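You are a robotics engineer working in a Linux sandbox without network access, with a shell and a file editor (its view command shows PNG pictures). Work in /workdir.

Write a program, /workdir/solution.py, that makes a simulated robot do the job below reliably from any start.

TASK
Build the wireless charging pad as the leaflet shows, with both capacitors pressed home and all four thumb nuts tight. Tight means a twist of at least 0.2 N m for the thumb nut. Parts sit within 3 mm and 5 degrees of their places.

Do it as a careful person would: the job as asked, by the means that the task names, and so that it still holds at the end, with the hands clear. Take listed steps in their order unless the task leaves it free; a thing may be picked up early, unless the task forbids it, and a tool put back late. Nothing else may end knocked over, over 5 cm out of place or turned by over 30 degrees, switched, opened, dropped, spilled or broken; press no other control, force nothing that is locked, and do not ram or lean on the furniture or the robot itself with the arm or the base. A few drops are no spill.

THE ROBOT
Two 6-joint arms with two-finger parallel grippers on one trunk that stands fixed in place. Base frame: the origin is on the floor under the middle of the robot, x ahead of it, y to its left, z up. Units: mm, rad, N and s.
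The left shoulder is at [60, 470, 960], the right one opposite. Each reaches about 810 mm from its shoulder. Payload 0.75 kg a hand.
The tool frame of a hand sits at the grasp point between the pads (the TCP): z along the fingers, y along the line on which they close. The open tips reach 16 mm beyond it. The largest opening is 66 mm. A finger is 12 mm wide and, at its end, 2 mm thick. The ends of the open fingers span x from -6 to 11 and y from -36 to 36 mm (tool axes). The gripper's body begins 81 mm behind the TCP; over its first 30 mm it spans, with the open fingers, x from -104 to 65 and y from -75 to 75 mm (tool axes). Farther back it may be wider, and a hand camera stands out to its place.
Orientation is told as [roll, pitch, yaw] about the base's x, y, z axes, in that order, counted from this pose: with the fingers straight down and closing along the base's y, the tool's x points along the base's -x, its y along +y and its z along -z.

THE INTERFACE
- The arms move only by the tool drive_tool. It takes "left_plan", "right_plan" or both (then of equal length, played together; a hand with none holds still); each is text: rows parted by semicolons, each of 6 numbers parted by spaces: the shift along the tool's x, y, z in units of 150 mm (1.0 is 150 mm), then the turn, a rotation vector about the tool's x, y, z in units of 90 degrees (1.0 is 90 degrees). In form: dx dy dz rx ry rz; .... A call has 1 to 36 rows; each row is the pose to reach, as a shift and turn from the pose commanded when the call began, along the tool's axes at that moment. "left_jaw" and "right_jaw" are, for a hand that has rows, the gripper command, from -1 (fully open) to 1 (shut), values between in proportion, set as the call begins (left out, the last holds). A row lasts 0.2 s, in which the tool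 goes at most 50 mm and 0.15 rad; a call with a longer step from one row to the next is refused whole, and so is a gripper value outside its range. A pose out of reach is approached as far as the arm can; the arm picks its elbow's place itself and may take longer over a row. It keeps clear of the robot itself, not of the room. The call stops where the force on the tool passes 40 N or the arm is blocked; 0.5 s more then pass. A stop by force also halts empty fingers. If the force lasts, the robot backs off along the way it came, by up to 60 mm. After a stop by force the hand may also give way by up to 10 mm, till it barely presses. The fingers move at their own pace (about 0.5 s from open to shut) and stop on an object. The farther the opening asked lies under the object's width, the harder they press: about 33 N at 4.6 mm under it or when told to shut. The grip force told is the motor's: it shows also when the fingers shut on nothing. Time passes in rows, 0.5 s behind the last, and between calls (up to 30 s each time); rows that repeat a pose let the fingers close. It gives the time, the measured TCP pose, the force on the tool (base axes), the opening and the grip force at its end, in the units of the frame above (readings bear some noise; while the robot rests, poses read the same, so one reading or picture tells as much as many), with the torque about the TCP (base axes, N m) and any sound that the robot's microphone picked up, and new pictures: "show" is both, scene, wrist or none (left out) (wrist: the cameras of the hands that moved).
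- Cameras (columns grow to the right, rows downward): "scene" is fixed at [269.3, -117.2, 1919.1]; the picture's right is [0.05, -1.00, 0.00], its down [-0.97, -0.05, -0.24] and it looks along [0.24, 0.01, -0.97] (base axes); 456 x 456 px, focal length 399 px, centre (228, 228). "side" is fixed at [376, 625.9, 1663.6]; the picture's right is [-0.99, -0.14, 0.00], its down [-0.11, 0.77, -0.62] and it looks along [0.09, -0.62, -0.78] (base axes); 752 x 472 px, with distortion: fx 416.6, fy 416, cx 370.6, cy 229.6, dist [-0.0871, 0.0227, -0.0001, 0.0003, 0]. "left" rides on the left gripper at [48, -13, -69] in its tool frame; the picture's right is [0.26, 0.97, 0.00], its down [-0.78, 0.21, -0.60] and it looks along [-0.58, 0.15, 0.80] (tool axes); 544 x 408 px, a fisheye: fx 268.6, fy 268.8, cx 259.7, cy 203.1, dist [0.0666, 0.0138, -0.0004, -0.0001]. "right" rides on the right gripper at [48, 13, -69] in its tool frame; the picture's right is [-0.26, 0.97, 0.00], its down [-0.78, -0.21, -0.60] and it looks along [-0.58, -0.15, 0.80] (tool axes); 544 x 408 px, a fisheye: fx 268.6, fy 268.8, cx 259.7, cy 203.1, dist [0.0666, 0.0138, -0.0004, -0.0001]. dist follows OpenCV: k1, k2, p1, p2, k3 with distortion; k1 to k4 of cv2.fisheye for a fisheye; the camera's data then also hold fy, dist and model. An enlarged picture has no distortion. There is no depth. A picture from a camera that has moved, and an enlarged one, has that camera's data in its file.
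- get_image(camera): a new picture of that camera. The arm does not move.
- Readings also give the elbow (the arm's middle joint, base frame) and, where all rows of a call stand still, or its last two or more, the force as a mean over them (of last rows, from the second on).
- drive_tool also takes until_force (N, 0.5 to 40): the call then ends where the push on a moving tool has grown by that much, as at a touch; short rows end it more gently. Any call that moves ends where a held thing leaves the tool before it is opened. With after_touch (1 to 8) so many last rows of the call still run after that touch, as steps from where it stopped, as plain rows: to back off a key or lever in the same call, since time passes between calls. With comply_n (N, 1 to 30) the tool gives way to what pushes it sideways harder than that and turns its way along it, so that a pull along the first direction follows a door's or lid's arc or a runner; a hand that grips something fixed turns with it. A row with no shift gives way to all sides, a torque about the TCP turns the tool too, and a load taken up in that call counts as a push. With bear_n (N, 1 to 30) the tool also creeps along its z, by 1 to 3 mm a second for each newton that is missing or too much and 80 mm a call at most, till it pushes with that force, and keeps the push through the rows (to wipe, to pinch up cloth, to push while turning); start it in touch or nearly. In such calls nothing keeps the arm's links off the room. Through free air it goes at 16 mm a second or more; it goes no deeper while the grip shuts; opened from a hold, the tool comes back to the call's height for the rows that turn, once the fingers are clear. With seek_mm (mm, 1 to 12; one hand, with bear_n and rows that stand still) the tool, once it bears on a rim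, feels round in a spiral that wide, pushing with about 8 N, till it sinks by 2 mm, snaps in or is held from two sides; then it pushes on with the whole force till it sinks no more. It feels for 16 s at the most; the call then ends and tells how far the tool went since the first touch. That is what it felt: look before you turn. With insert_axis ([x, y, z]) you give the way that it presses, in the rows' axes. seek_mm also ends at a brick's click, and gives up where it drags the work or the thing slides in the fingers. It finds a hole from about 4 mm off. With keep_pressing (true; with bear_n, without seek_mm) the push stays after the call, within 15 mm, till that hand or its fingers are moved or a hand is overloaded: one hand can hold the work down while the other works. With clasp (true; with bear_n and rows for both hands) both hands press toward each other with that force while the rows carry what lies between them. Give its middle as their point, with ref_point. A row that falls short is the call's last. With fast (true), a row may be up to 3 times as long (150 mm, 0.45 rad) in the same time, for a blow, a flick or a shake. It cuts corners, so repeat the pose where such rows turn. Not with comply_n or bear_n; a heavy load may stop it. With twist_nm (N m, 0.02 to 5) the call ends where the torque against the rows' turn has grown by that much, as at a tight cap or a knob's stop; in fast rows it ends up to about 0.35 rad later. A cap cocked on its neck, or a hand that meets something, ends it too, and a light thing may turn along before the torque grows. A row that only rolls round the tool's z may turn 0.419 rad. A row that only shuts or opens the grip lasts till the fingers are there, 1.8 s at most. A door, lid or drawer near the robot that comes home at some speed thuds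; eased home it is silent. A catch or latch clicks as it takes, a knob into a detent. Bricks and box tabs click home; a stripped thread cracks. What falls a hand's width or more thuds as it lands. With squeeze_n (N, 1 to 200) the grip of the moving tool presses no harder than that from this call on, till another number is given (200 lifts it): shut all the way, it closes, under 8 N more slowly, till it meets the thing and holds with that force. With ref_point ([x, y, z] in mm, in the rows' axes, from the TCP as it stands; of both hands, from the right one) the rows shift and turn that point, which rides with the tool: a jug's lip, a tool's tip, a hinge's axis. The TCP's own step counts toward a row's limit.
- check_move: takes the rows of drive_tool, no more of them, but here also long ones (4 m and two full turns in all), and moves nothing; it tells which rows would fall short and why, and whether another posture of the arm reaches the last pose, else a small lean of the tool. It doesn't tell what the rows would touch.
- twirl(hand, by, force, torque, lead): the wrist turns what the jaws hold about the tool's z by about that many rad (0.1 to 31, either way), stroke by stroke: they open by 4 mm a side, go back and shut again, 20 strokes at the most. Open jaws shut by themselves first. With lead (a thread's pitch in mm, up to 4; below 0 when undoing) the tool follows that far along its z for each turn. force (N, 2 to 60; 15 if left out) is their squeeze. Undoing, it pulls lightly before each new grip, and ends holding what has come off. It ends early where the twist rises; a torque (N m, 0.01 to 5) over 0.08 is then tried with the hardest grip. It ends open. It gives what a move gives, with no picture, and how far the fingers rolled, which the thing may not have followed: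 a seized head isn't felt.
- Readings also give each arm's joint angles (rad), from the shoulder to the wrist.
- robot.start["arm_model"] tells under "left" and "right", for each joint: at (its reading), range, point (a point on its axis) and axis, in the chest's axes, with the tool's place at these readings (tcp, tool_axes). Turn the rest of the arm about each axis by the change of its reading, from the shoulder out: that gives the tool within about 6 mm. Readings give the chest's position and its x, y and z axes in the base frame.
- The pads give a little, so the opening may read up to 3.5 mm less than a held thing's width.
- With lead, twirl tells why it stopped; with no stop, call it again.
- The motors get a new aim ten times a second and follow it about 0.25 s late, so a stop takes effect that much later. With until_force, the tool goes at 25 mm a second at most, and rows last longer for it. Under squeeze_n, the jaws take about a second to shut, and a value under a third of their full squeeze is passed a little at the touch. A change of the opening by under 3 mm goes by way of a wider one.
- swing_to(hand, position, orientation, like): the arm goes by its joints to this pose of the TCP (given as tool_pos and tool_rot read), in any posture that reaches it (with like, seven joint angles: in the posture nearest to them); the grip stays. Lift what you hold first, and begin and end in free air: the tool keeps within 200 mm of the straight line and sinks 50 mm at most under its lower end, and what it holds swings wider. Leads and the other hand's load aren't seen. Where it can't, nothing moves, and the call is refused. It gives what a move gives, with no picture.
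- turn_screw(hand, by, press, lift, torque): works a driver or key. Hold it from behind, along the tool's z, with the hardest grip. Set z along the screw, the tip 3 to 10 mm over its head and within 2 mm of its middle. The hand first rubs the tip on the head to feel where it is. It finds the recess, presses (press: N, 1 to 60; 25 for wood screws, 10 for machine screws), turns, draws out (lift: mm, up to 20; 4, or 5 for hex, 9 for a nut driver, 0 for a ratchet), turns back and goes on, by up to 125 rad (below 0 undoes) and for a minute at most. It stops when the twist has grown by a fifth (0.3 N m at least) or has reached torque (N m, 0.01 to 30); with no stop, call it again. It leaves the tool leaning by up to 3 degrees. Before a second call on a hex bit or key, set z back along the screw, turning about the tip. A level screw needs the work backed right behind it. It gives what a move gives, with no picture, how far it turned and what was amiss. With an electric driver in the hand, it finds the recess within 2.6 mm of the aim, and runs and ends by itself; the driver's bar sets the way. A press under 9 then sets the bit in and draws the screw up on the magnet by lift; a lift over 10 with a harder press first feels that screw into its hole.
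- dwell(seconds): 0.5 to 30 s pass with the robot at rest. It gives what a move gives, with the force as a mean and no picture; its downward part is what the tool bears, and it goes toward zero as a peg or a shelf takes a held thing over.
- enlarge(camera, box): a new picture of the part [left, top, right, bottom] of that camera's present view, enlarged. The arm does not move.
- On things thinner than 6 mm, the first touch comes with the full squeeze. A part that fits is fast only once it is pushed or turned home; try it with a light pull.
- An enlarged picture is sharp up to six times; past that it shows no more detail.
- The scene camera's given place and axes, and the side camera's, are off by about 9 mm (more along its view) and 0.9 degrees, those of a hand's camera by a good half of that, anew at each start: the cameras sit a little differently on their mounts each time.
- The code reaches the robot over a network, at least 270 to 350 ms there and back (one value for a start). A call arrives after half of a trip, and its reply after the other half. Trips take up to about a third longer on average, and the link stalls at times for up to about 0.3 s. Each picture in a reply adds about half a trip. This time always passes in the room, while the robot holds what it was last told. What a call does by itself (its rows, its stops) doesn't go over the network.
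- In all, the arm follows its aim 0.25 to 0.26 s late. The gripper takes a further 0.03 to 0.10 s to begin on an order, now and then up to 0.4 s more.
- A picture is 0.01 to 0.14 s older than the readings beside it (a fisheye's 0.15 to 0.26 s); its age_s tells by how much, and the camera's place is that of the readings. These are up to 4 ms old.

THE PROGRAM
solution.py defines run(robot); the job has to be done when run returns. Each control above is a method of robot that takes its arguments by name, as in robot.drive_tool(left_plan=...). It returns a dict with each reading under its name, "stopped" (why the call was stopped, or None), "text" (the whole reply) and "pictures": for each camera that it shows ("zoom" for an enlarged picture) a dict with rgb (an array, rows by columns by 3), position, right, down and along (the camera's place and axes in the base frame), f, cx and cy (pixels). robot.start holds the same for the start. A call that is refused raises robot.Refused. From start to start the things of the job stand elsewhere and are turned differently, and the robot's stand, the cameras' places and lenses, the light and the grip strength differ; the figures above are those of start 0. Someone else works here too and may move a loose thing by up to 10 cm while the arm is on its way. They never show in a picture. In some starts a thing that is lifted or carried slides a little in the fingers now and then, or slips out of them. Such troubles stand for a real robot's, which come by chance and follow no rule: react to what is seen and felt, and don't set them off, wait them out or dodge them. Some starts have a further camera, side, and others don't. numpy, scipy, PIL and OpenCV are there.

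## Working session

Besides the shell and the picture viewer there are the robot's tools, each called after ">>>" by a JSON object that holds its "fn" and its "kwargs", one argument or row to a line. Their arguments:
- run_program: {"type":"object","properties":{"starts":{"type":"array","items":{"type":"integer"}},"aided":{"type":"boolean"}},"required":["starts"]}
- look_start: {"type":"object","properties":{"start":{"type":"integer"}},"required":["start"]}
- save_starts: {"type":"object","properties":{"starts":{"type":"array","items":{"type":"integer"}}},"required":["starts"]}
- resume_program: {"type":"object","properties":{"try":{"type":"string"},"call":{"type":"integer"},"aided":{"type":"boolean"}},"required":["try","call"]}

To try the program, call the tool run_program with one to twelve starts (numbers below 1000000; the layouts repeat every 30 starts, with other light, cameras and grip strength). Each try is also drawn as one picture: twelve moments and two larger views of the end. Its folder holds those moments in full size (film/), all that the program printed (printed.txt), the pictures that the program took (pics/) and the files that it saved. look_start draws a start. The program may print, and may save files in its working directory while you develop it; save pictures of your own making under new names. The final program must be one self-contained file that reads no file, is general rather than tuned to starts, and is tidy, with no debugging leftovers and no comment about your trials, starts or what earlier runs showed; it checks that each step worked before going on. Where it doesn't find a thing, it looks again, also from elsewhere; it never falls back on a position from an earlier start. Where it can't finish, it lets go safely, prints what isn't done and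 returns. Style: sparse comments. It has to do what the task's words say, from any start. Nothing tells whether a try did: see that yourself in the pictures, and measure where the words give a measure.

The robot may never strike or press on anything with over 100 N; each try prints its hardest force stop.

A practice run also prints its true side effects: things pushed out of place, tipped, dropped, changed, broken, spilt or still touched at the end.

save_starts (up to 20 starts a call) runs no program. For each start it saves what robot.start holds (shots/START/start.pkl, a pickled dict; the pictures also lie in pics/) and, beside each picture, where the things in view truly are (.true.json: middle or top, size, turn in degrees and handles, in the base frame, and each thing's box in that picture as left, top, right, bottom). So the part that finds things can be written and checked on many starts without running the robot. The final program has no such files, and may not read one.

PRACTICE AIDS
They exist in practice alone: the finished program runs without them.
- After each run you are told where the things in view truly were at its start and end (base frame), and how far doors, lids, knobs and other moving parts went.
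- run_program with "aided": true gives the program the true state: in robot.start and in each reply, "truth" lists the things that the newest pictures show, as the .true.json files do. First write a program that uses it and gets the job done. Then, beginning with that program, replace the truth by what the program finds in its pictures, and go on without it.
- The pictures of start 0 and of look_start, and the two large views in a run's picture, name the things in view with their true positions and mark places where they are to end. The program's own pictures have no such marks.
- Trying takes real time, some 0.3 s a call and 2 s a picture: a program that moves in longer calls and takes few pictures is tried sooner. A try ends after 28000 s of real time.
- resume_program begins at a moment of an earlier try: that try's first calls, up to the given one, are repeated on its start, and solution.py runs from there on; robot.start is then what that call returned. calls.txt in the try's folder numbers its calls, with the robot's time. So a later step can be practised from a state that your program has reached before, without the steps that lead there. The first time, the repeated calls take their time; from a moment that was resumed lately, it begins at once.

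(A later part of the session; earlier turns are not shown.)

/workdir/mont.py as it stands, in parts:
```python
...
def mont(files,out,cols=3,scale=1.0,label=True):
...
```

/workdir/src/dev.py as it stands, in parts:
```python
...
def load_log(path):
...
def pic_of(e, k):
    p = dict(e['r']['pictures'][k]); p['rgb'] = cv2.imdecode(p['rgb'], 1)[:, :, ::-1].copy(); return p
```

```bash
cd /workdir; ls; cat src/10_arm.py; cat src/dev.py; cat build.sh
```

```text
build.sh
e1.py
e2.py
e3.py
e4.py
kin.py
mont.py
off.py
pics
runs
shots
solution.py
src
start0
t.py
v
xlib.py
"""Builds the wireless charging pad. Units: mm, rad, N."""
import itertools

import cv2
import numpy as np
from scipy import ndimage
from scipy.optimize import least_squares
from scipy.spatial.transform import Rotation

PI = np.pi
DEG = PI / 180
UP = np.array([0., 0., 1.])
BENCH = 740.


class Trouble(Exception):
    """A step did not work out."""


# ---------------------------------------------------------------- rigid motions

def rot_x(a):
    c, s = np.cos(a), np.sin(a)
    return np.array([[1, 0, 0], [0, c, -s], [0, s, c]])


def rot_y(a):
    c, s = np.cos(a), np.sin(a)
    return np.array([[c, 0, s], [0, 1, 0], [-s, 0, c]])


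def rot_z(a):
    c, s = np.cos(a), np.sin(a)
    return np.array([[c, -s, 0], [s, c, 0], [0, 0, 1]])


def rot_exp(v):
    return cv2.Rodrigues(np.array(v, float))[0]


def rot_log(R):
    return Rotation.from_matrix(R[:3, :3]).as_rotvec()


def pose(p=(0, 0, 0), R=None):
    T = np.eye(4)
    T[:3, 3] = p
    if R is not None:
        T[:3, :3] = R
    return T


def flat(x, y, z, yaw=0.):
    return pose((x, y, z), rot_z(yaw))


def inv(T):
    return pose(-T[:3, :3].T @ T[:3, 3], T[:3, :3].T)


def apply(T, P):
    return np.asarray(P, float) @ T[:3, :3].T + T[:3, 3]


def shifted(T, d):
    return pose(T[:3, 3] + d, T[:3, :3])


def raised(T, dz):
    return shifted(T, UP * dz)


def yaw_of(T):
    return np.arctan2(T[1, 0], T[0, 0])


def tilt_of(T):
    return np.arccos(np.clip(T[2, 2], -1, 1))


def wrap(a, period=2 * PI):
    return (a + period / 2) % period - period / 2


def norm(v):
    return float(np.linalg.norm(v))


def unit(v):
    return v / np.maximum(np.linalg.norm(v, axis=-1, keepdims=True), 1e-9)


def gap(A, B):
    return norm(A[:2, 3] - B[:2, 3])


# ---------------------------------------------------------------- arm kinematics

SHOULDER = {'left': np.array([60., 470., 960.]), 'right': np.array([60., -470., 960.])}
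UPPER, FORE, HAND = 305.85, 300., 199.7
DOWN = np.diag([-1., 1., -1.])
FLANGE = np.array([[0., 0., 1.], [0., 1., 0.], [-1., 0., 0.]])
STIFFNESS = np.array([30., 100., 82., 11., 30., 10.]) * 1000


def chain(side, q):
    """The tool's pose, and a point on each joint's axis with that axis."""
    A0 = rot_z(q[0])
    A1 = A0 @ rot_y(q[1])
    A2 = A1 @ rot_y(q[2])
    A3 = A2 @ rot_x(q[3])
    A4 = A3 @ rot_y(q[4])
    s = SHOULDER[side]
    e = s + UPPER * A1[:, 0]
    w = e + FORE * A2[:, 0]
    T = pose(w + HAND * A4[:, 0], A4 @ rot_x(q[5]) @ FLANGE)
    return T, np.array([s, s, e, w, w, w]), np.array([UP, A0[:, 1], A0[:, 1], A2[:, 0], A3[:, 1], A4[:, 0]])


def fk(side, q):
    return chain(side, q)[0]


def jacobian(side, q):
    T, points, axes = chain(side, q)
    return np.vstack([np.cross(axes, T[:3, 3] - points).T, axes.T])


def ik(side, T):
    w = T[:3, 3] - HAND * T[:3, 2] - SHOULDER[side]
    r = np.hypot(w[0], w[1])
    bend = np.arccos(np.clip((w @ w - UPPER ** 2 - FORE ** 2) / (2 * UPPER * FORE), -1, 1))
    waist = np.arctan2(w[1], w[0])
    lift = -np.arctan2(w[2], r) - np.arctan2(FORE * np.sin(bend), UPPER + FORE * np.cos(bend))
    M = (rot_z(waist) @ rot_y(lift + bend)).T @ T[:3, :3] @ FLANGE.T
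    return np.array([waist, lift, bend, np.arctan2(M[1, 0], -M[2, 0]),
                     np.arccos(np.clip(M[0, 0], -1, 1)), np.arctan2(M[0, 1], M[0, 2])])


def tool_at(p, yaw=0., lean=0., cant=0.):
    """Fingers down, turned by yaw; lean swings the tips away from the camera's side, cant along the jaws."""
    return pose(p, rot_z(yaw) @ rot_y(-lean) @ rot_x(cant) @ DOWN)


def weight_on(side, q):
    """The arm's own weight as each joint bears it, in rough proportion."""
    T, _, axes = chain(side, q)
    hand = axes @ np.cross(T[:3, 2], -UP)
    a, b = np.cos(q[1]), np.cos(q[1] + q[2])
    return np.array([0, .65 * a + .34 * b + .12 * hand[1], b, hand[3], hand[4], 0])


def between(side, A, B):
    """A straight way from A to B on which the wrist rolls within its range."""
    def split(T):
        q = ik(side, T)
        M = rot_z(-q[0]) @ T[:3, :3] @ DOWN
        axis = np.cross(UP, M[:, 2])
        swing = unit(axis) * tilt_of(M)
        roll = yaw_of(rot_exp(-swing) @ M)
        roll += 2 * PI * np.round((-q[5] - roll) / (2 * PI))
        return np.r_[T[:3, 3], swing, q[0], roll]

    a, b = split(A), split(B)

    def at(t):
        v = a + (b - a) * t
        return pose(v[:3], rot_z(v[6]) @ rot_exp(v[3:6]) @ rot_z(v[7]) @ DOWN)

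    turn = np.hypot(abs(b[6] + b[7] - a[6] - a[7]), norm(b[3:6] - a[3:6]) + abs(b[6] - a[6]) * max(norm(a[3:6]), norm(b[3:6])))
    return at, norm(b[:3] - a[:3]), turn


def paced(length, turn, step, ease=True):
    """Shares of a way at which its rows lie; the last ones are short."""
    size = max(length, turn * step / .125, 1e-6)
    steps, last = [], 2.5 if ease else step
    while sum(steps) < size:
        steps.append(min(last, step))
        last *= 2.2
    if ease and len(steps) > 4:
        steps.append(steps[-1] / 3)
    return np.cumsum(steps[::-1]) / sum(steps)


class Arm:
    """One soft arm. Its aims are set off by each joint's sag and friction, so that it stops where it is meant to."""

    SAG = np.array([0, 26., 11.9, 7.3, 7.3, 0]) / 1000
    PLAY = np.array([4.2, 13., 8.5, 2.4, 2., 4.8]) / 1000
    STILL = np.array([.5, .6, .8, 1.2, 1.5, 2.]) / 1000

    def __init__(self, robot, side):
        self.robot, self.side = robot, side
        self.offset = np.zeros(6)
        self.flex = np.zeros(6)
        self.trim = np.zeros((2, 6))
        self.load = 0.
        self.jaw = 66.
        self.picture = None
        self.mount = None
        self.note(robot.start)
        self.aim = self.read.copy()
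        self.synced = False

    def note(self, reply):
        side = self.side
        self.reply = reply
        turn = Rotation.from_euler('xyz', reply[side + '_tool_rot']).as_matrix()
        self.read = pose(reply[side + '_tool_pos'], turn @ DOWN)
        self.force = np.array(reply[side + '_wrist_force'], float)
        self.moment = np.array(reply[side + '_moment'], float)
        self.width = float(reply[side + '_gripper_width'])
        self.picture = (reply.get('pictures') or {}).get(side)
        if self.picture is not None:
            if self.mount is None:
                self.mount = inv(self.read) @ camera_pose(self.picture)
            self.read = camera_pose(self.picture) @ inv(self.mount)
        self.q = ik(side, self.read)

    def bend(self, q):
        return self.offset + self.flex * weight_on(self.side, q)

    def true_pose(self, q):
        return fk(self.side, q + self.bend(q))

    @property
    def tool(self):
        return self.true_pose(self.q)

    def joints_for(self, T):
        q = ik(self.side, T)
        return q - self.bend(q - self.bend(q))

    def aim_for(self, q, way, push=None):
        force = -UP * self.load - (0 if push is None else push)
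        sag = self.SAG * weight_on(self.side, q) + jacobian(self.side, q)[:3].T @ force / STIFFNESS
        trim = self.trim.mean(0) + way * (self.trim[0] - self.trim[1]) / 2
        return q - sag + way * self.PLAY + trim

    def aims_along(self, poses, push=None):
        q = [self.q] + [self.joints_for(T) for T in poses]
        way, turned, aims = np.zeros(6), self.q.copy(), []
        for k in range(1, len(q)):
            moved = np.abs(q[k] - turned) > self.STILL
            way = np.where(moved, np.sign(q[k] - turned), way)
            turned = np.where(moved, q[k], turned)
            aims.append(fk(self.side, self.aim_for(q[k], way, push)))
        self.way, self.goal = way, q[-1]
        return aims

    def rows_for(self, aims):
        rows = []
        for T in aims:
            D = inv(self.aim) @ T
            rows.append(' '.join('%.6f' % v for v in np.r_[D[:3, 3] / 150, rot_log(D) / (PI / 2)]))
        return '; '.join(rows)

    def learn(self):
        goal = fk(self.side, self.goal)
        miss = np.r_[goal[:3, 3] - self.read[:3, 3], .3 * rot_log(goal @ inv(self.read))]
        short = np.clip(np.linalg.solve(jacobian(self.side, self.q), miss), -.02, .02)
        self.trim += np.array([self.way > 0, self.way < 0]) * .45 * short + (self.way != 0) * .2 * short
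        self.trim -= .1 * (self.trim - self.trim.mean(0))

    def sync(self):
        """Makes the commanded pose a known one. Needs free air."""
        T = fk(self.side, self.aim_for(self.q, np.zeros(6)))
        turn = Rotation.from_matrix(T[:3, :3] @ DOWN).as_euler('xyz')
        self.note(self.robot.swing_to(hand=self.side, position=T[:3, 3].tolist(), orientation=turn.tolist()))
        self.aim, self.synced = T, True

    def drive(self, aims, jaw=None, look=False, **options):
        aims = close_steps(self.aim, aims)
        for k in range(0, len(aims), 36):
            part = aims[k:k + 36]
            call = {self.side + '_plan': self.rows_for(part), **options}
            if jaw is not None:
                call[self.side + '_jaw'] = float(np.clip(1 - jaw / 33, -1, 1))
                self.jaw = jaw
            if look and k + 36 >= len(aims):
                call['show'] = 'wrist'
            self.note(self.robot.drive_tool(**call))
            self.aim = part[-1]
            if self.reply['stopped']:
                self.aim, self.synced = fk(self.side, self.aim_for(self.q, np.zeros(6))), False
                break
        return self.reply['stopped']

    def way_through(self, goals, step):
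        poses, start = [], self.tool
        for k, goal in enumerate(goals):
            at, length, turn = between(self.side, start, goal)
            poses += [at(t) for t in paced(length, turn, step, k == len(goals) - 1)]
            start = goal
        return poses

    def move(self, *goals, step=36., free=True, hold=0, **options):
        aims = self.aims_along(self.way_through(goals, step))
        stopped = self.drive(aims + aims[-1:] * hold, **options)
        if free and not stopped:
            self.learn()
        return stopped

    def settle(self, goal, tolerance=.7, tries=5, **options):
        for _ in range(tries):
            now = self.tool
            turn = norm(rot_log(goal @ inv(now)))
            if norm(goal[:3, 3] - now[:3, 3]) < tolerance and turn < .012:
                return True
            self.move(goal if turn > .007 else pose(goal[:3, 3], now[:3, :3]), **options)
        return False


def close_steps(start, aims):
    """Splits rows that are longer than a row may be."""
    out = []
    for T in aims:
        d, w = T[:3, 3] - start[:3, 3], rot_log(T @ inv(start))
        n = int(max(norm(d) / 49, norm(w) / .147)) + 1
        out += [pose(start[:3, 3] + d * k / n, rot_exp(w * k / n) @ start[:3, :3]) for k in range(1, n)] + [T]
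        start = T
    return out


def camera_pose(picture):
    axes = np.array([picture['right'], picture['down'], picture['along']], float).T
    return pose(picture['position'], Rotation.from_matrix(axes).as_matrix())
import pickle, time, sys, os
np.set_printoptions(precision=2, suppress=True, linewidth=200)


class Spy:
    """Development wrapper: logs each call with its reply, pictures apart."""
    def __init__(self, robot):
        self.tag = None; self.r = robot; self.start = robot.start; self.Refused = robot.Refused; self.n = 0
        self.f = open('log.pkl', 'wb'); self.keep('start', {}, robot.start); self.t0 = time.time(); self.tag = None
    def keep(self, name, kw, r):
        r = dict(r); P = {}
        for k, p in (r.get('pictures') or {}).items():
            P[k] = dict(p); P[k]['rgb'] = cv2.imencode('.jpg', p['rgb'][:, :, ::-1], [1, 97, cv2.IMWRITE_JPEG_SAMPLING_FACTOR, cv2.IMWRITE_JPEG_SAMPLING_FACTOR_444])[1]
        r['pictures'] = P
        pickle.dump(dict(n=self.n, name=name, kw=kw, r=r, tag=getattr(self, 'tag', None)), self.f); self.f.flush()
    def __getattr__(self, name):
        def call(**kw):
            r = getattr(self.r, name)(**kw); self.n += 1; self.keep(name, kw, r); return r
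        return call


def load_log(path):
    out = []
    with open(path, 'rb') as f:
        while True:
            try: e = pickle.load(f)
            except Exception: return out
            out.append(e)


def pic_of(e, k):
    p = dict(e['r']['pictures'][k]); p['rgb'] = cv2.imdecode(p['rgb'], 1)[:, :, ::-1].copy(); return p
#!/bin/bash
cat "$@" > /workdir/solution.py
```

View /workdir/start0/pics/000_scene.png

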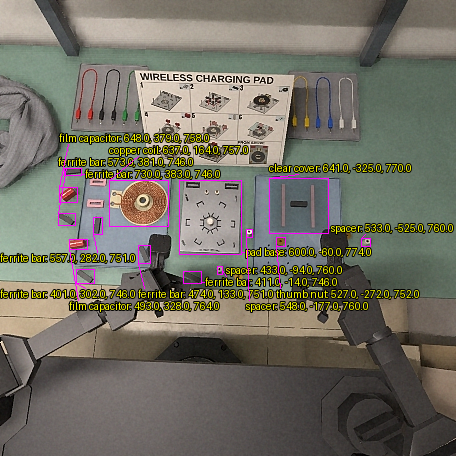

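```bash
cd /workdir; ls runs runs/001_start0 runs/008_start5 | head -80; cat off.py; cat mont.py; cat e4.py
```

```text
runs:
001_start0
004_start1
005_start1
005_start2
005_start3
006_start0
006_start26
006_start4
007_start19
007_start5
008_start19
008_start5

runs/001_start0:
base.png
calls.txt
caps.png
coil.png
cover.png
film
film.png
leaf.png
leaf1.png
leaf2.png
leaf3.png
leaf4.png
leaf5.png
leaf6.png
pics
printed.txt
sbase.png
scoil.png
scover.png
solution.py

runs/008_start5:
calls.txt
film
film.png
log.pkl
pics
printed.txt
solution.py
import glob
exec(open('/workdir/src/10_arm.py').read()); exec(open('/workdir/src/dev.py').read())
def read_of(r,h):
    return pose(r[h+'_tool_pos'],Rotation.from_euler('xyz',r[h+'_tool_rot']).as_matrix()@DOWN)
def commands(L,h):
    """(entry, commanded pose) for each move of hand h"""
    aim=None
    for e in L:
        kw=e['kw']
        if e['name']=='swing_to' and kw['hand']==h:
            aim=pose(kw['position'],Rotation.from_euler('xyz',kw['orientation']).as_matrix()@DOWN); yield e,aim
        elif e['name']=='drive_tool' and h+'_plan' in kw and aim is not None:
            v=np.array(kw[h+'_plan'].split(';')[-1].split(),float)
            aim=aim@pose(v[:3]*150,rot_exp(v[3:]*PI/2)); yield e,aim
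import sys,cv2,numpy as np
def mont(files,out,cols=3,scale=1.0,label=True):
    ims=[cv2.imread(f) if isinstance(f,str) else f for f in files]
    ims=[cv2.resize(i,None,fx=scale,fy=scale,interpolation=cv2.INTER_CUBIC if scale>1 else cv2.INTER_AREA) if scale!=1 else i.copy() for i in ims]
    h=max(i.shape[0] for i in ims); w=max(i.shape[1] for i in ims)
    rows=(len(ims)+cols-1)//cols
    M=np.zeros((rows*h,cols*w,3),np.uint8)
    for k,i in enumerate(ims):
        if label and isinstance(files[k],str): cv2.putText(i,files[k].split('/')[-1][:-4],(3,12),0,0.45,(0,255,255),1)
        M[k//cols*h:k//cols*h+i.shape[0],k%cols*w:k%cols*w+i.shape[1]]=i
    cv2.imwrite(out,M)
if __name__=='__main__':
    mont(sys.argv[4:],sys.argv[1],int(sys.argv[2]),float(sys.argv[3]))
def run(robot):
    robot=Spy(robot); truth=robot.start['truth']
    A={s:Arm(robot,s) for s in SHOULDER}
    for a in A.values(): a.sync()
    def go(a,T,tag=None,n=4,**kw):
        robot.tag=tag; errs=[]
        a.move(T); errs.append(a.tool[:3,3]-T[:3,3])
        for i in range(n):
            if norm(errs[-1])<.6: break
            a.settle(T,.6,1); errs.append(a.tool[:3,3]-T[:3,3])
        print(robot.n,a.side[0],tag,np.round([norm(e) for e in errs],1),'q2 %.2f'%a.q[2])
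    def view(a,c,yaw,lean,dist,tag,box=70):
        T=tool_at((0,0,0),yaw,lean); C=T@a.mount
        T=shifted(T,np.array(c)-apply(C,unit(np.array([0,-.38,1]))*dist))
        go(a,T,tag)
        r=robot.get_image(camera=a.side)
        robot.enlarge(camera=a.side,box=[260-box,max(0,105-box),260+box,max(0,105-box)+2*box])
    L,R=A['left'],A['right']
    g=lambda n:[t for t in truth if t['name']==n]
    R.move(tool_at((330,-450,1000)))
    b=g('pad base')[0]; B=flat(*b['centre'][:2],740,(b['yaw']+90)*DEG)
    for t in g('film capacitor'):
        for yaw,lean in ((-1.5,0),(0,.3),(1.2,0)):
            view(L,t['centre'],yaw,lean,150,'cap')
    c=g('copper coil')[0]['centre']
    view(L,np.add(c,[-16,0,0]),-.5,.2,190,'coil',110); view(L,np.add(c,[70,0,0]),-.5,.4,150,'tab'); view(L,np.add(c,[-16,0,0]),-.9,.2,140,'hub')
    for p,yaw,lean in (((-20,0,10),-.8,.3),((-92,76,35),-.8,.2),((52,76,35),-.8,.3),((75,0,15),-.6,.5),((96,55,10),-.6,.5),((-60,0,10),-.8,.2)):
        view(L,apply(B,p),yaw,lean,165,'base',80)
    L.move(raised(L.tool,60),tool_at((330,400,1000)))
    for t in g('spacer')[:2]+g('thumb nut'):
        view(R,t['centre'],.7,.25,135,t['name'],55)
    c=g('clear cover')[0]['centre']
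    view(R,c,.4,.3,200,'cover',110); view(R,c,.4,.4,130,'handle'); view(R,np.add(c,[-72,-76,0]),.4,.3,130,'hole')
    for p,yaw,lean in (((-20,0,10),.8,.3),((-92,-76,35),.8,.2),((52,-76,35),.8,.4),((75,0,15),.6,.55),((96,-55,10),.6,.55)):
        view(R,apply(B,p),yaw,lean,170,'base',80)
    R.move(raised(R.tool,60),tool_at((420,-150,950),.5))
    for a in (R,L):
      if a is L:
        R.move(tool_at((330,-450,1000))); L.move(tool_at((420,130,950),-.5))
      for w in (66,50,35,20,10,0):
        robot.tag='jaw'; a.move(a.tool,jaw=w,hold=4,look=True)
```

View /workdir/runs/001_start0/base.png

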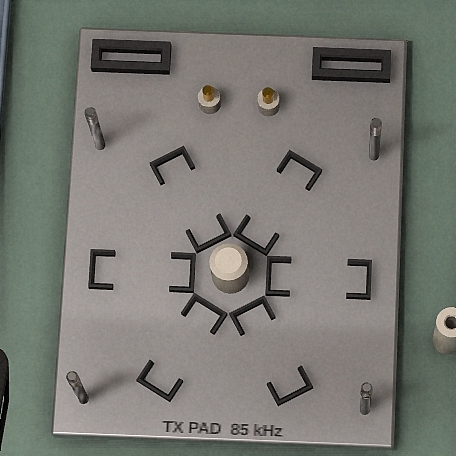

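```bash
cd /workdir; cat > t.py <<'EOF'
exec(open('/workdir/off.py').read())
from mont import mont
L=load_log('runs/008_start5/log.pkl')
ims=[];zs=[]
for e in L:
    if e['name'] in('get_image','enlarge'):
        k=list(e['r']['pictures'])[0]; p=pic_of(e,k); im=p['rgb'][:,:,::-1].copy()
        cv2.putText(im,'%d %s'%(e['n'],e['tag']),(3,14),0,.5,(0,255,255),1)
        (ims if e['name']=='get_image' else zs).append((e['n'],e['tag'],im))
print([(n,t) for n,t,_ in ims])
mont([i for n,t,i in ims if t=='base'][:6],'v/a.png',3,1)
mont([i for n,t,i in zs if t=='base'][:6],'v/b.png',3,1)
EOF
python3 t.py
```

```text
[(6, 'cap'), (9, 'cap'), (14, 'cap'), (19, 'cap'), (24, 'cap'), (31, 'cap'), (38, 'coil'), (42, 'tab'), (47, 'hub'), (50, 'base'), (55, 'base'), (62, 'base'), (69, 'base'), (76, 'base'), (83, 'base'), (91, 'spacer'), (98, 'spacer'), (104, 'thumb nut'), (108, 'cover'), (113, 'handle'), (120, 'hole'), (127, 'base'), (132, 'base'), (136, 'base'), (143, 'base'), (150, 'base')]
```

View /workdir/v/a.png

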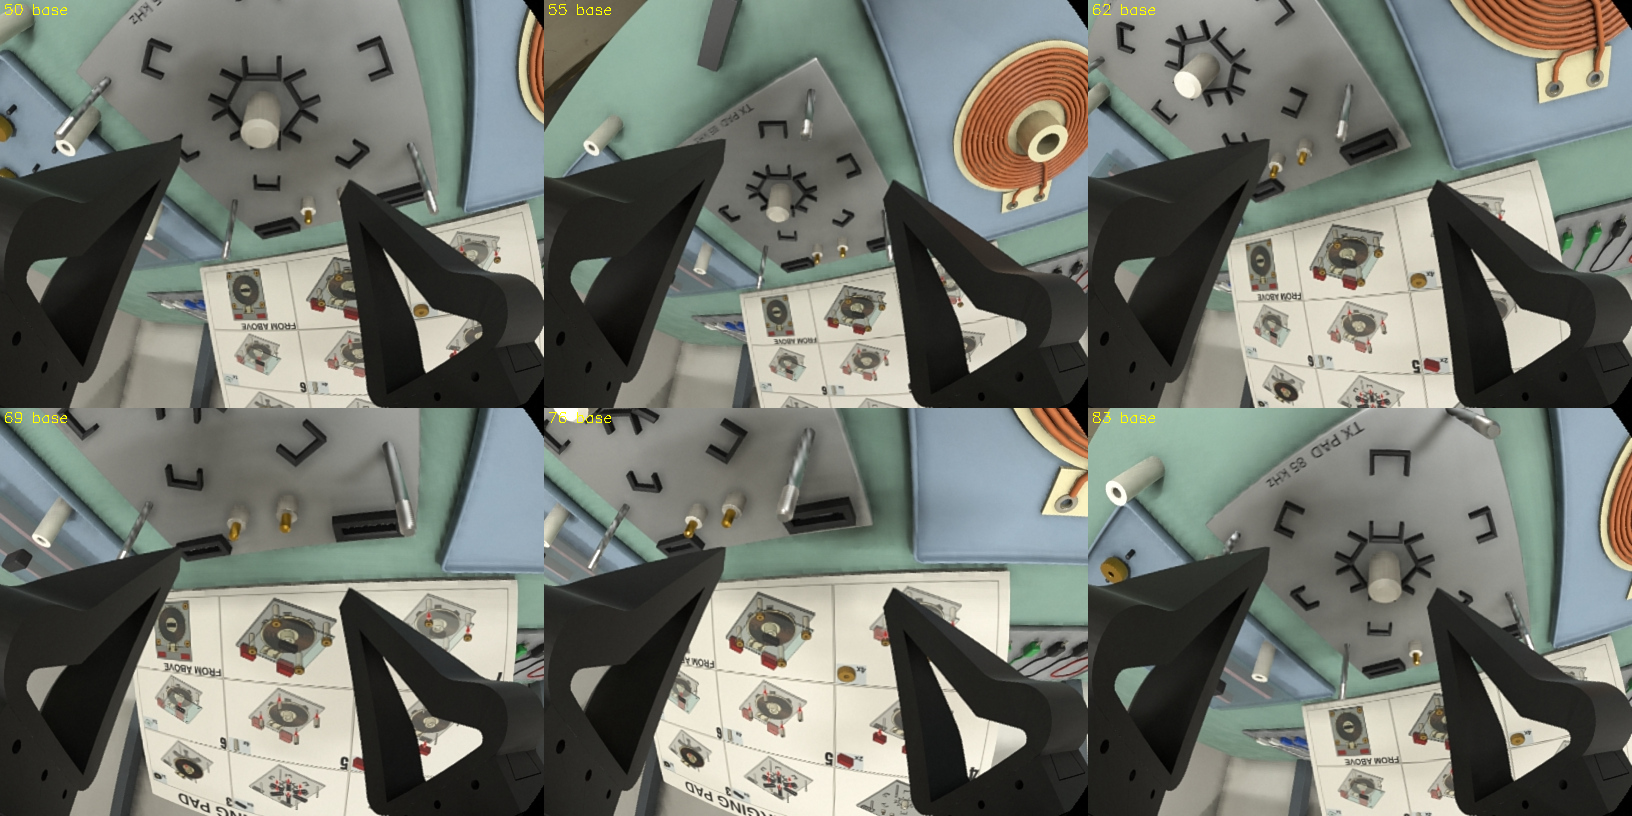

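View /workdir/v/b.png

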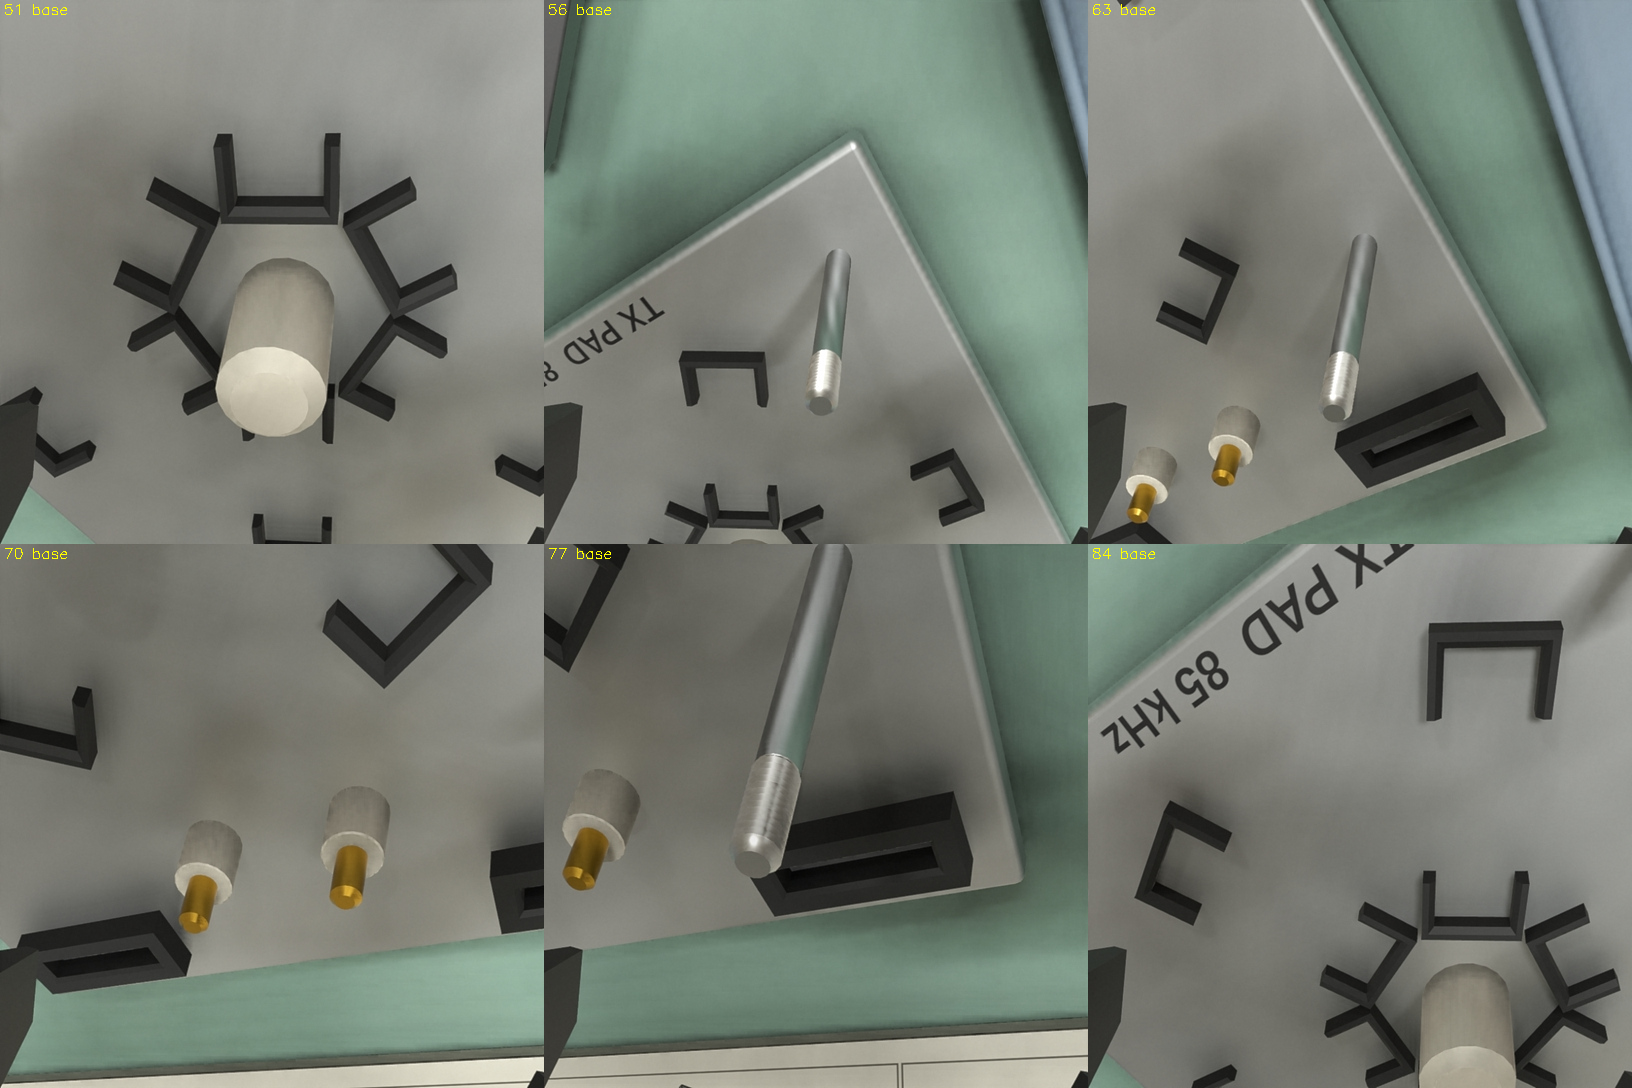

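```bash
cd /workdir; cat > t.py <<'EOF'
import pickle,numpy as np,cv2
from mont import mont
ims=[]
for s in range(30):
    S=pickle.load(open(f'shots/{s}/start.pkl','rb'))
    p=S['pictures']['scene']
    print(s,np.round(p['position']),np.round(p['along'],2),p['rgb'].shape,round(p['f']),p.get('model'),p.get('dist'),'side' in S['pictures'], np.round(S['chest position']) if 'chest position' in S else '')
    im=p['rgb'][:,:,::-1].copy(); im=cv2.resize(im,None,fx=330/max(im.shape),fy=330/max(im.shape),interpolation=cv2.INTER_AREA); cv2.putText(im,str(s),(3,14),0,.5,(0,255,255),1); ims.append(im)
mont(ims,'v/a.png',6,1)
EOF
python3 t.py
```

```text
0 [ 269. -117. 1919.] [ 0.24  0.01 -0.97] (456, 456, 3) 399 None None True [  0.   0. 960.]
1 [ 677.  266. 1858.] [-0.18 -0.13 -0.98] (456, 456, 3) 472 None None True [ -0.  -0. 960.]
2 [ 227.  169. 1834.] [ 0.19 -0.14 -0.97] (456, 456, 3) 395 None None True [  0.   0. 960.]
3 [ 654.   28. 2222.] [-0.18 -0.02 -0.98] (456, 456, 3) 576 None None True [ -0.   0. 960.]
4 [ 787.  257. 1817.] [-0.3  -0.15 -0.94] (456, 456, 3) 432 None None True [ -0.   0. 960.]
5 [ 611. -187. 1867.] [-0.2   0.22 -0.95] (456, 456, 3) 421 None None True [  0.   0. 960.]
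6 [ -10.  206. 2157.] [ 0.38 -0.09 -0.92] (456, 456, 3) 610 None None True [ -0.  -0. 960.]
7 [-592. 1066. 1878.] [ 0.55 -0.59 -0.6 ] (456, 456, 3) 626 None None True [ -0.  -0. 960.]
8 [  70.  -72. 2237.] [ 0.22  0.   -0.98] (456, 456, 3) 557 None None True [  0.  -0. 960.]
9 [ 675.  -73. 1869.] [-0.26 -0.05 -0.96] (456, 456, 3) 372 None None True [ -0.  -0. 960.]
10 [  95. -284. 2143.] [ 0.24  0.23 -0.94] (456, 456, 3) 618 None None True [  0.   0. 960.]
11 [  46.  355. 2139.] [ 0.23 -0.31 -0.92] (456, 456, 3) 554 None None True [  0.  -0. 960.]
12 [ 126. -201. 2148.] [ 0.25  0.17 -0.95] (456, 456, 3) 626 None None True [ -0.   0. 960.]
13 [ 176. -338. 2168.] [ 0.25  0.22 -0.94] (456, 456, 3) 626 None None True [  0.   0. 960.]
14 [  68.   10. 1824.] [ 0.27  0.09 -0.96] (456, 456, 3) 418 None None True [  0.   0. 960.]
15 [ 140.  220. 1857.] [ 0.2  -0.09 -0.97] (456, 456, 3) 423 None None True [  0.  -0. 960.]
16 [-138.  135. 2162.] [ 0.38 -0.03 -0.92] (456, 456, 3) 556 None None True [ -0.   0. 960.]
17 [ 536.  206. 1898.] [-0.01 -0.07 -1.  ] (456, 456, 3) 427 None None True [ -0.   0. 960.]
18 [ 545.  -78. 1844.] [-0.15  0.16 -0.97] (456, 456, 3) 466 None None True [ -0.   0. 960.]
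19 [ 206.   89. 2213.] [ 0.14 -0.   -0.99] (456, 456, 3) 528 None None True [ -0.   0. 960.]
20 [ 608.  209. 1890.] [-0.26 -0.06 -0.96] (456, 456, 3) 418 None None True [ -0.  -0. 960.]
21 [ 257.  152. 1855.] [ 0.23 -0.15 -0.96] (456, 456, 3) 382 None None True [  0.   0. 960.]
22 [  73.  240. 2167.] [ 0.27 -0.17 -0.95] (456, 456, 3) 555 None None True [ -0.   0. 960.]
23 [ 180.   80. 1849.] [ 0.27 -0.13 -0.95] (456, 456, 3) 441 None None True [ -0.  -0. 960.]
24 [ 275.  -65. 2266.] [ 0.07  0.01 -1.  ] (456, 456, 3) 550 None None True [  0.  -0. 960.]
25 [ 276.  -25. 1841.] [ 0.22  0.15 -0.96] (456, 456, 3) 442 None None True [ -0.  -0. 960.]
26 [ 326. -202. 1835.] [ 0.2   0.26 -0.94] (456, 456, 3) 510 None None True [  0.  -0. 960.]
27 [ 580. -284. 1803.] [-0.22  0.31 -0.92] (456, 456, 3) 412 None None True [ -0.   0. 960.]
28 [ 164. -374. 2172.] [ 0.23  0.31 -0.92] (456, 456, 3) 626 None None True [ -0.  -0. 960.]
29 [ 256.  100. 1927.] [ 0.16 -0.   -0.99] (456, 456, 3) 474 None None True [  0.   0. 960.]
```

View /workdir/v/a.png

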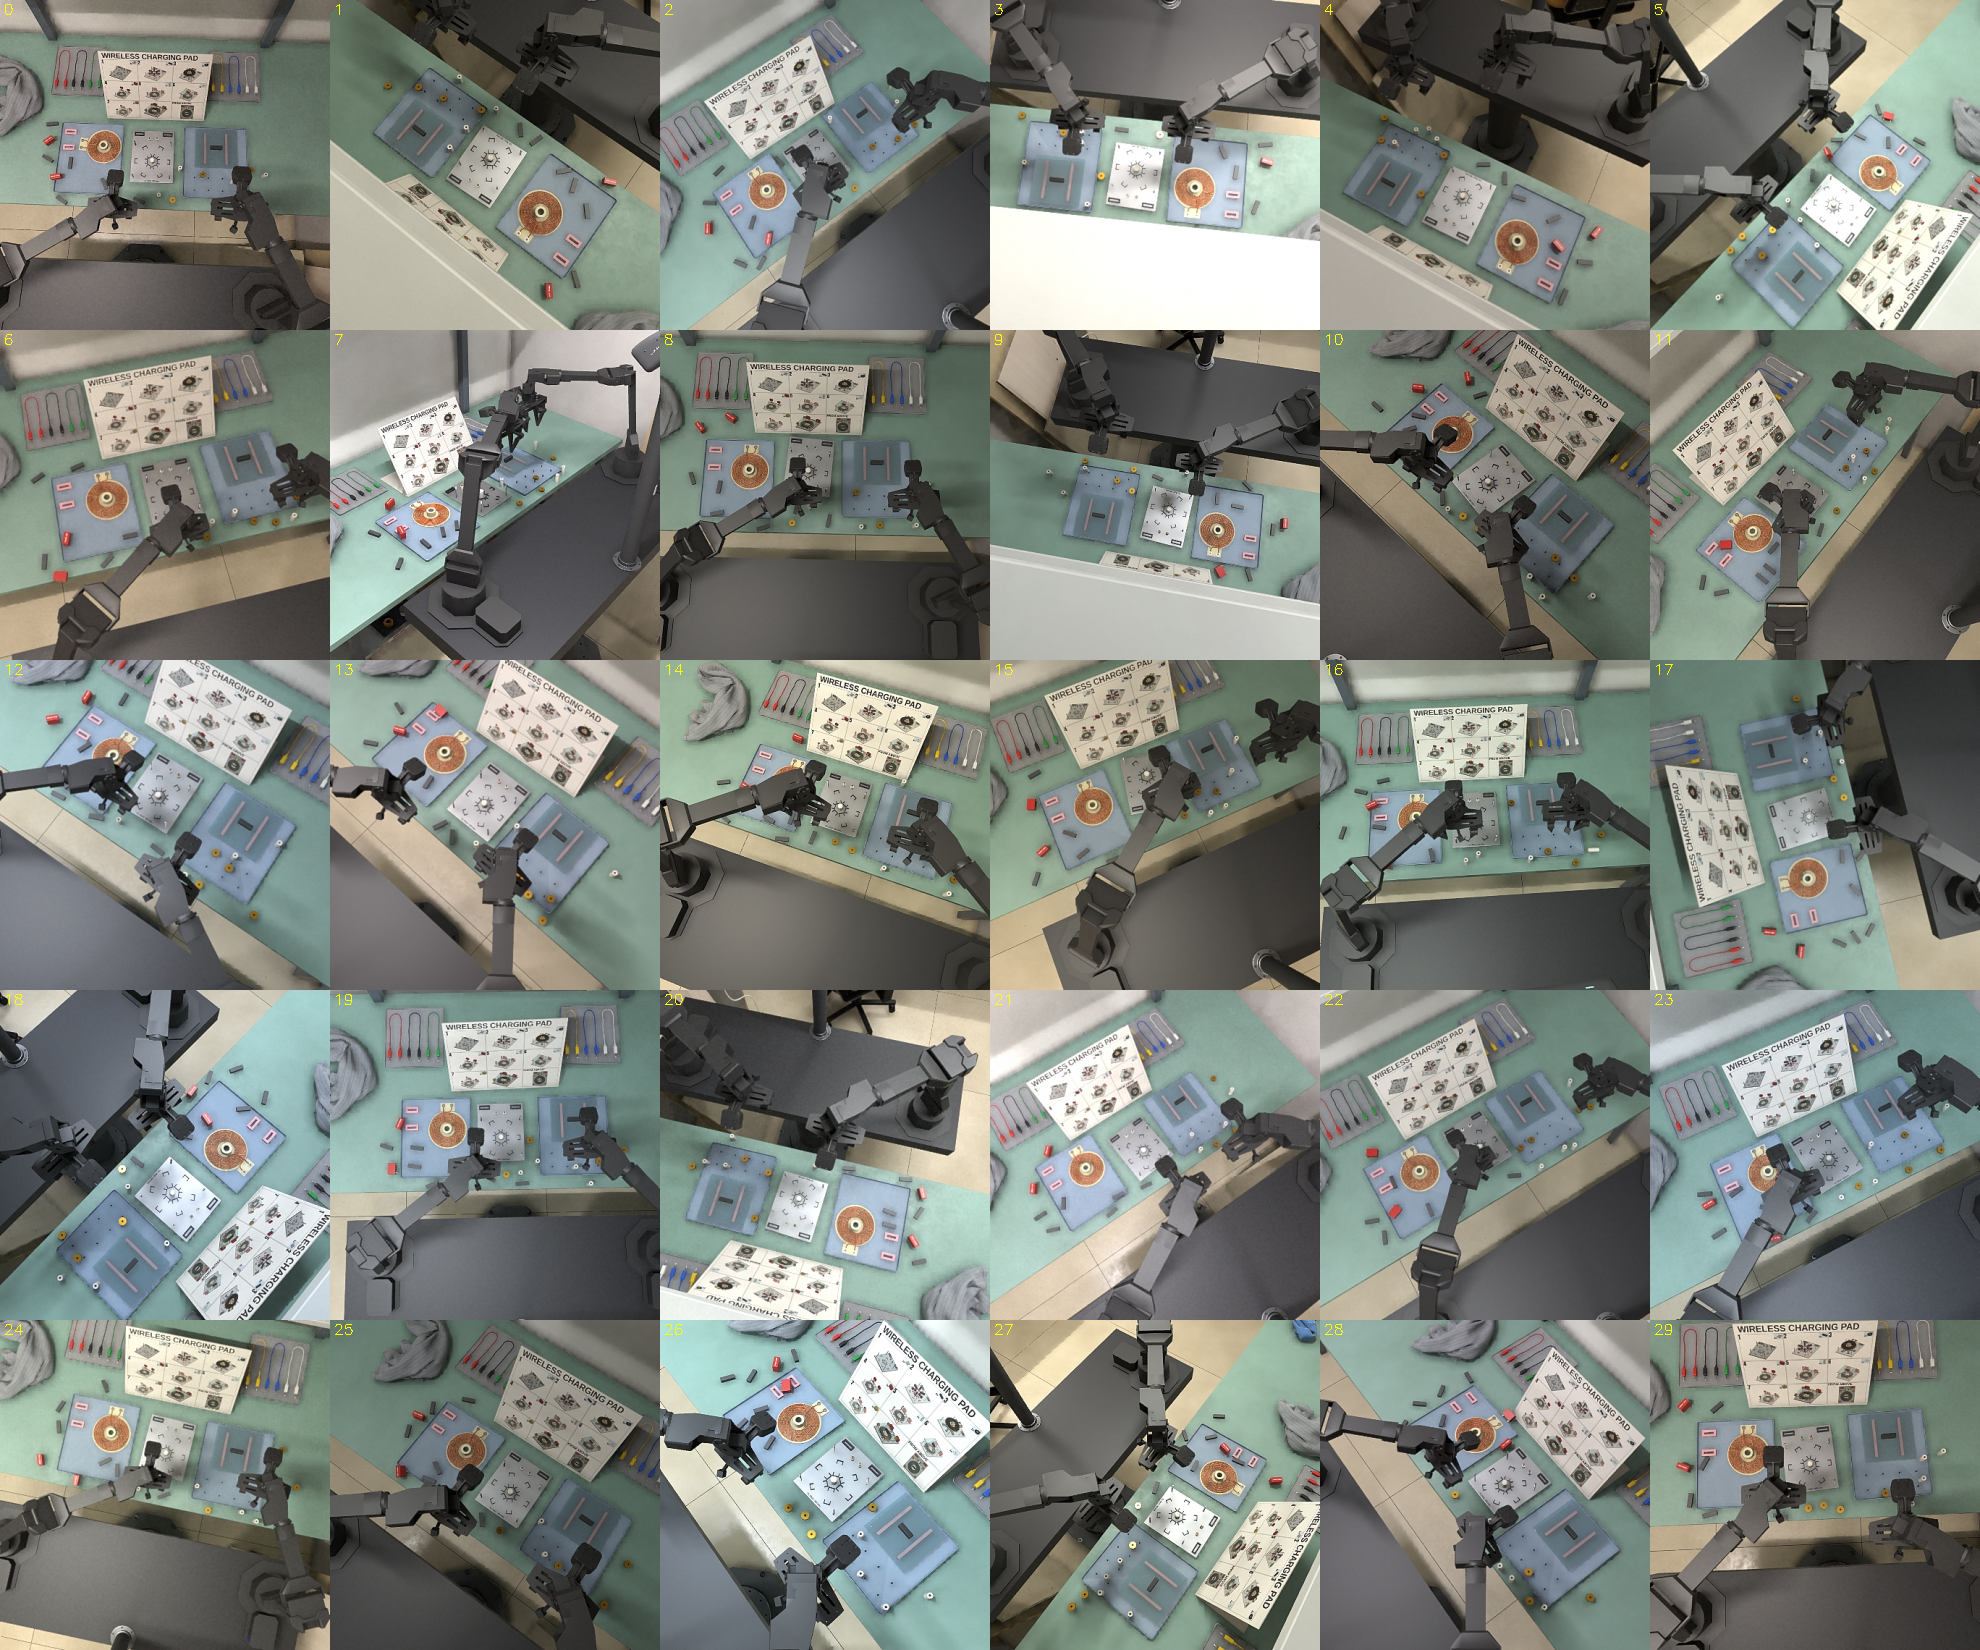

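```bash
cd /workdir; cat > t.py <<'EOF'
exec(open('/workdir/off.py').read())
from mont import mont
L=load_log('runs/008_start19/log.pkl')
ims=[];zs=[]
for e in L:
    if e['tag']=='jaw' and e['r']['pictures']:
        k=list(e['r']['pictures'])[0]; p=pic_of(e,k); im=p['rgb'][:,:,::-1].copy()
        im=(255*(im/255.)**.6).astype(np.uint8)
        cv2.putText(im,'%d %s %.1f'%(e['n'],k,e['r'][k+'_gripper_width']),(3,14),0,.5,(0,255,255),1)
        ims.append(im)
mont([ims[i] for i in (0,3,5,6,9,11)],'v/a.png',3,1)
L=load_log('runs/008_start5/log.pkl')
for e in L:
    if e['name']=='enlarge' and e['tag']!='base':
        k=list(e['r']['pictures'])[0]; p=pic_of(e,k); im=p['rgb'][:,:,::-1].copy()
        cv2.putText(im,'%d %s'%(e['n'],e['tag']),(3,14),0,.5,(0,255,255),1); zs.append(im)
mont(zs,'v/b.png',5,.7)
EOF
python3 t.py
```

```text
(no output)
```

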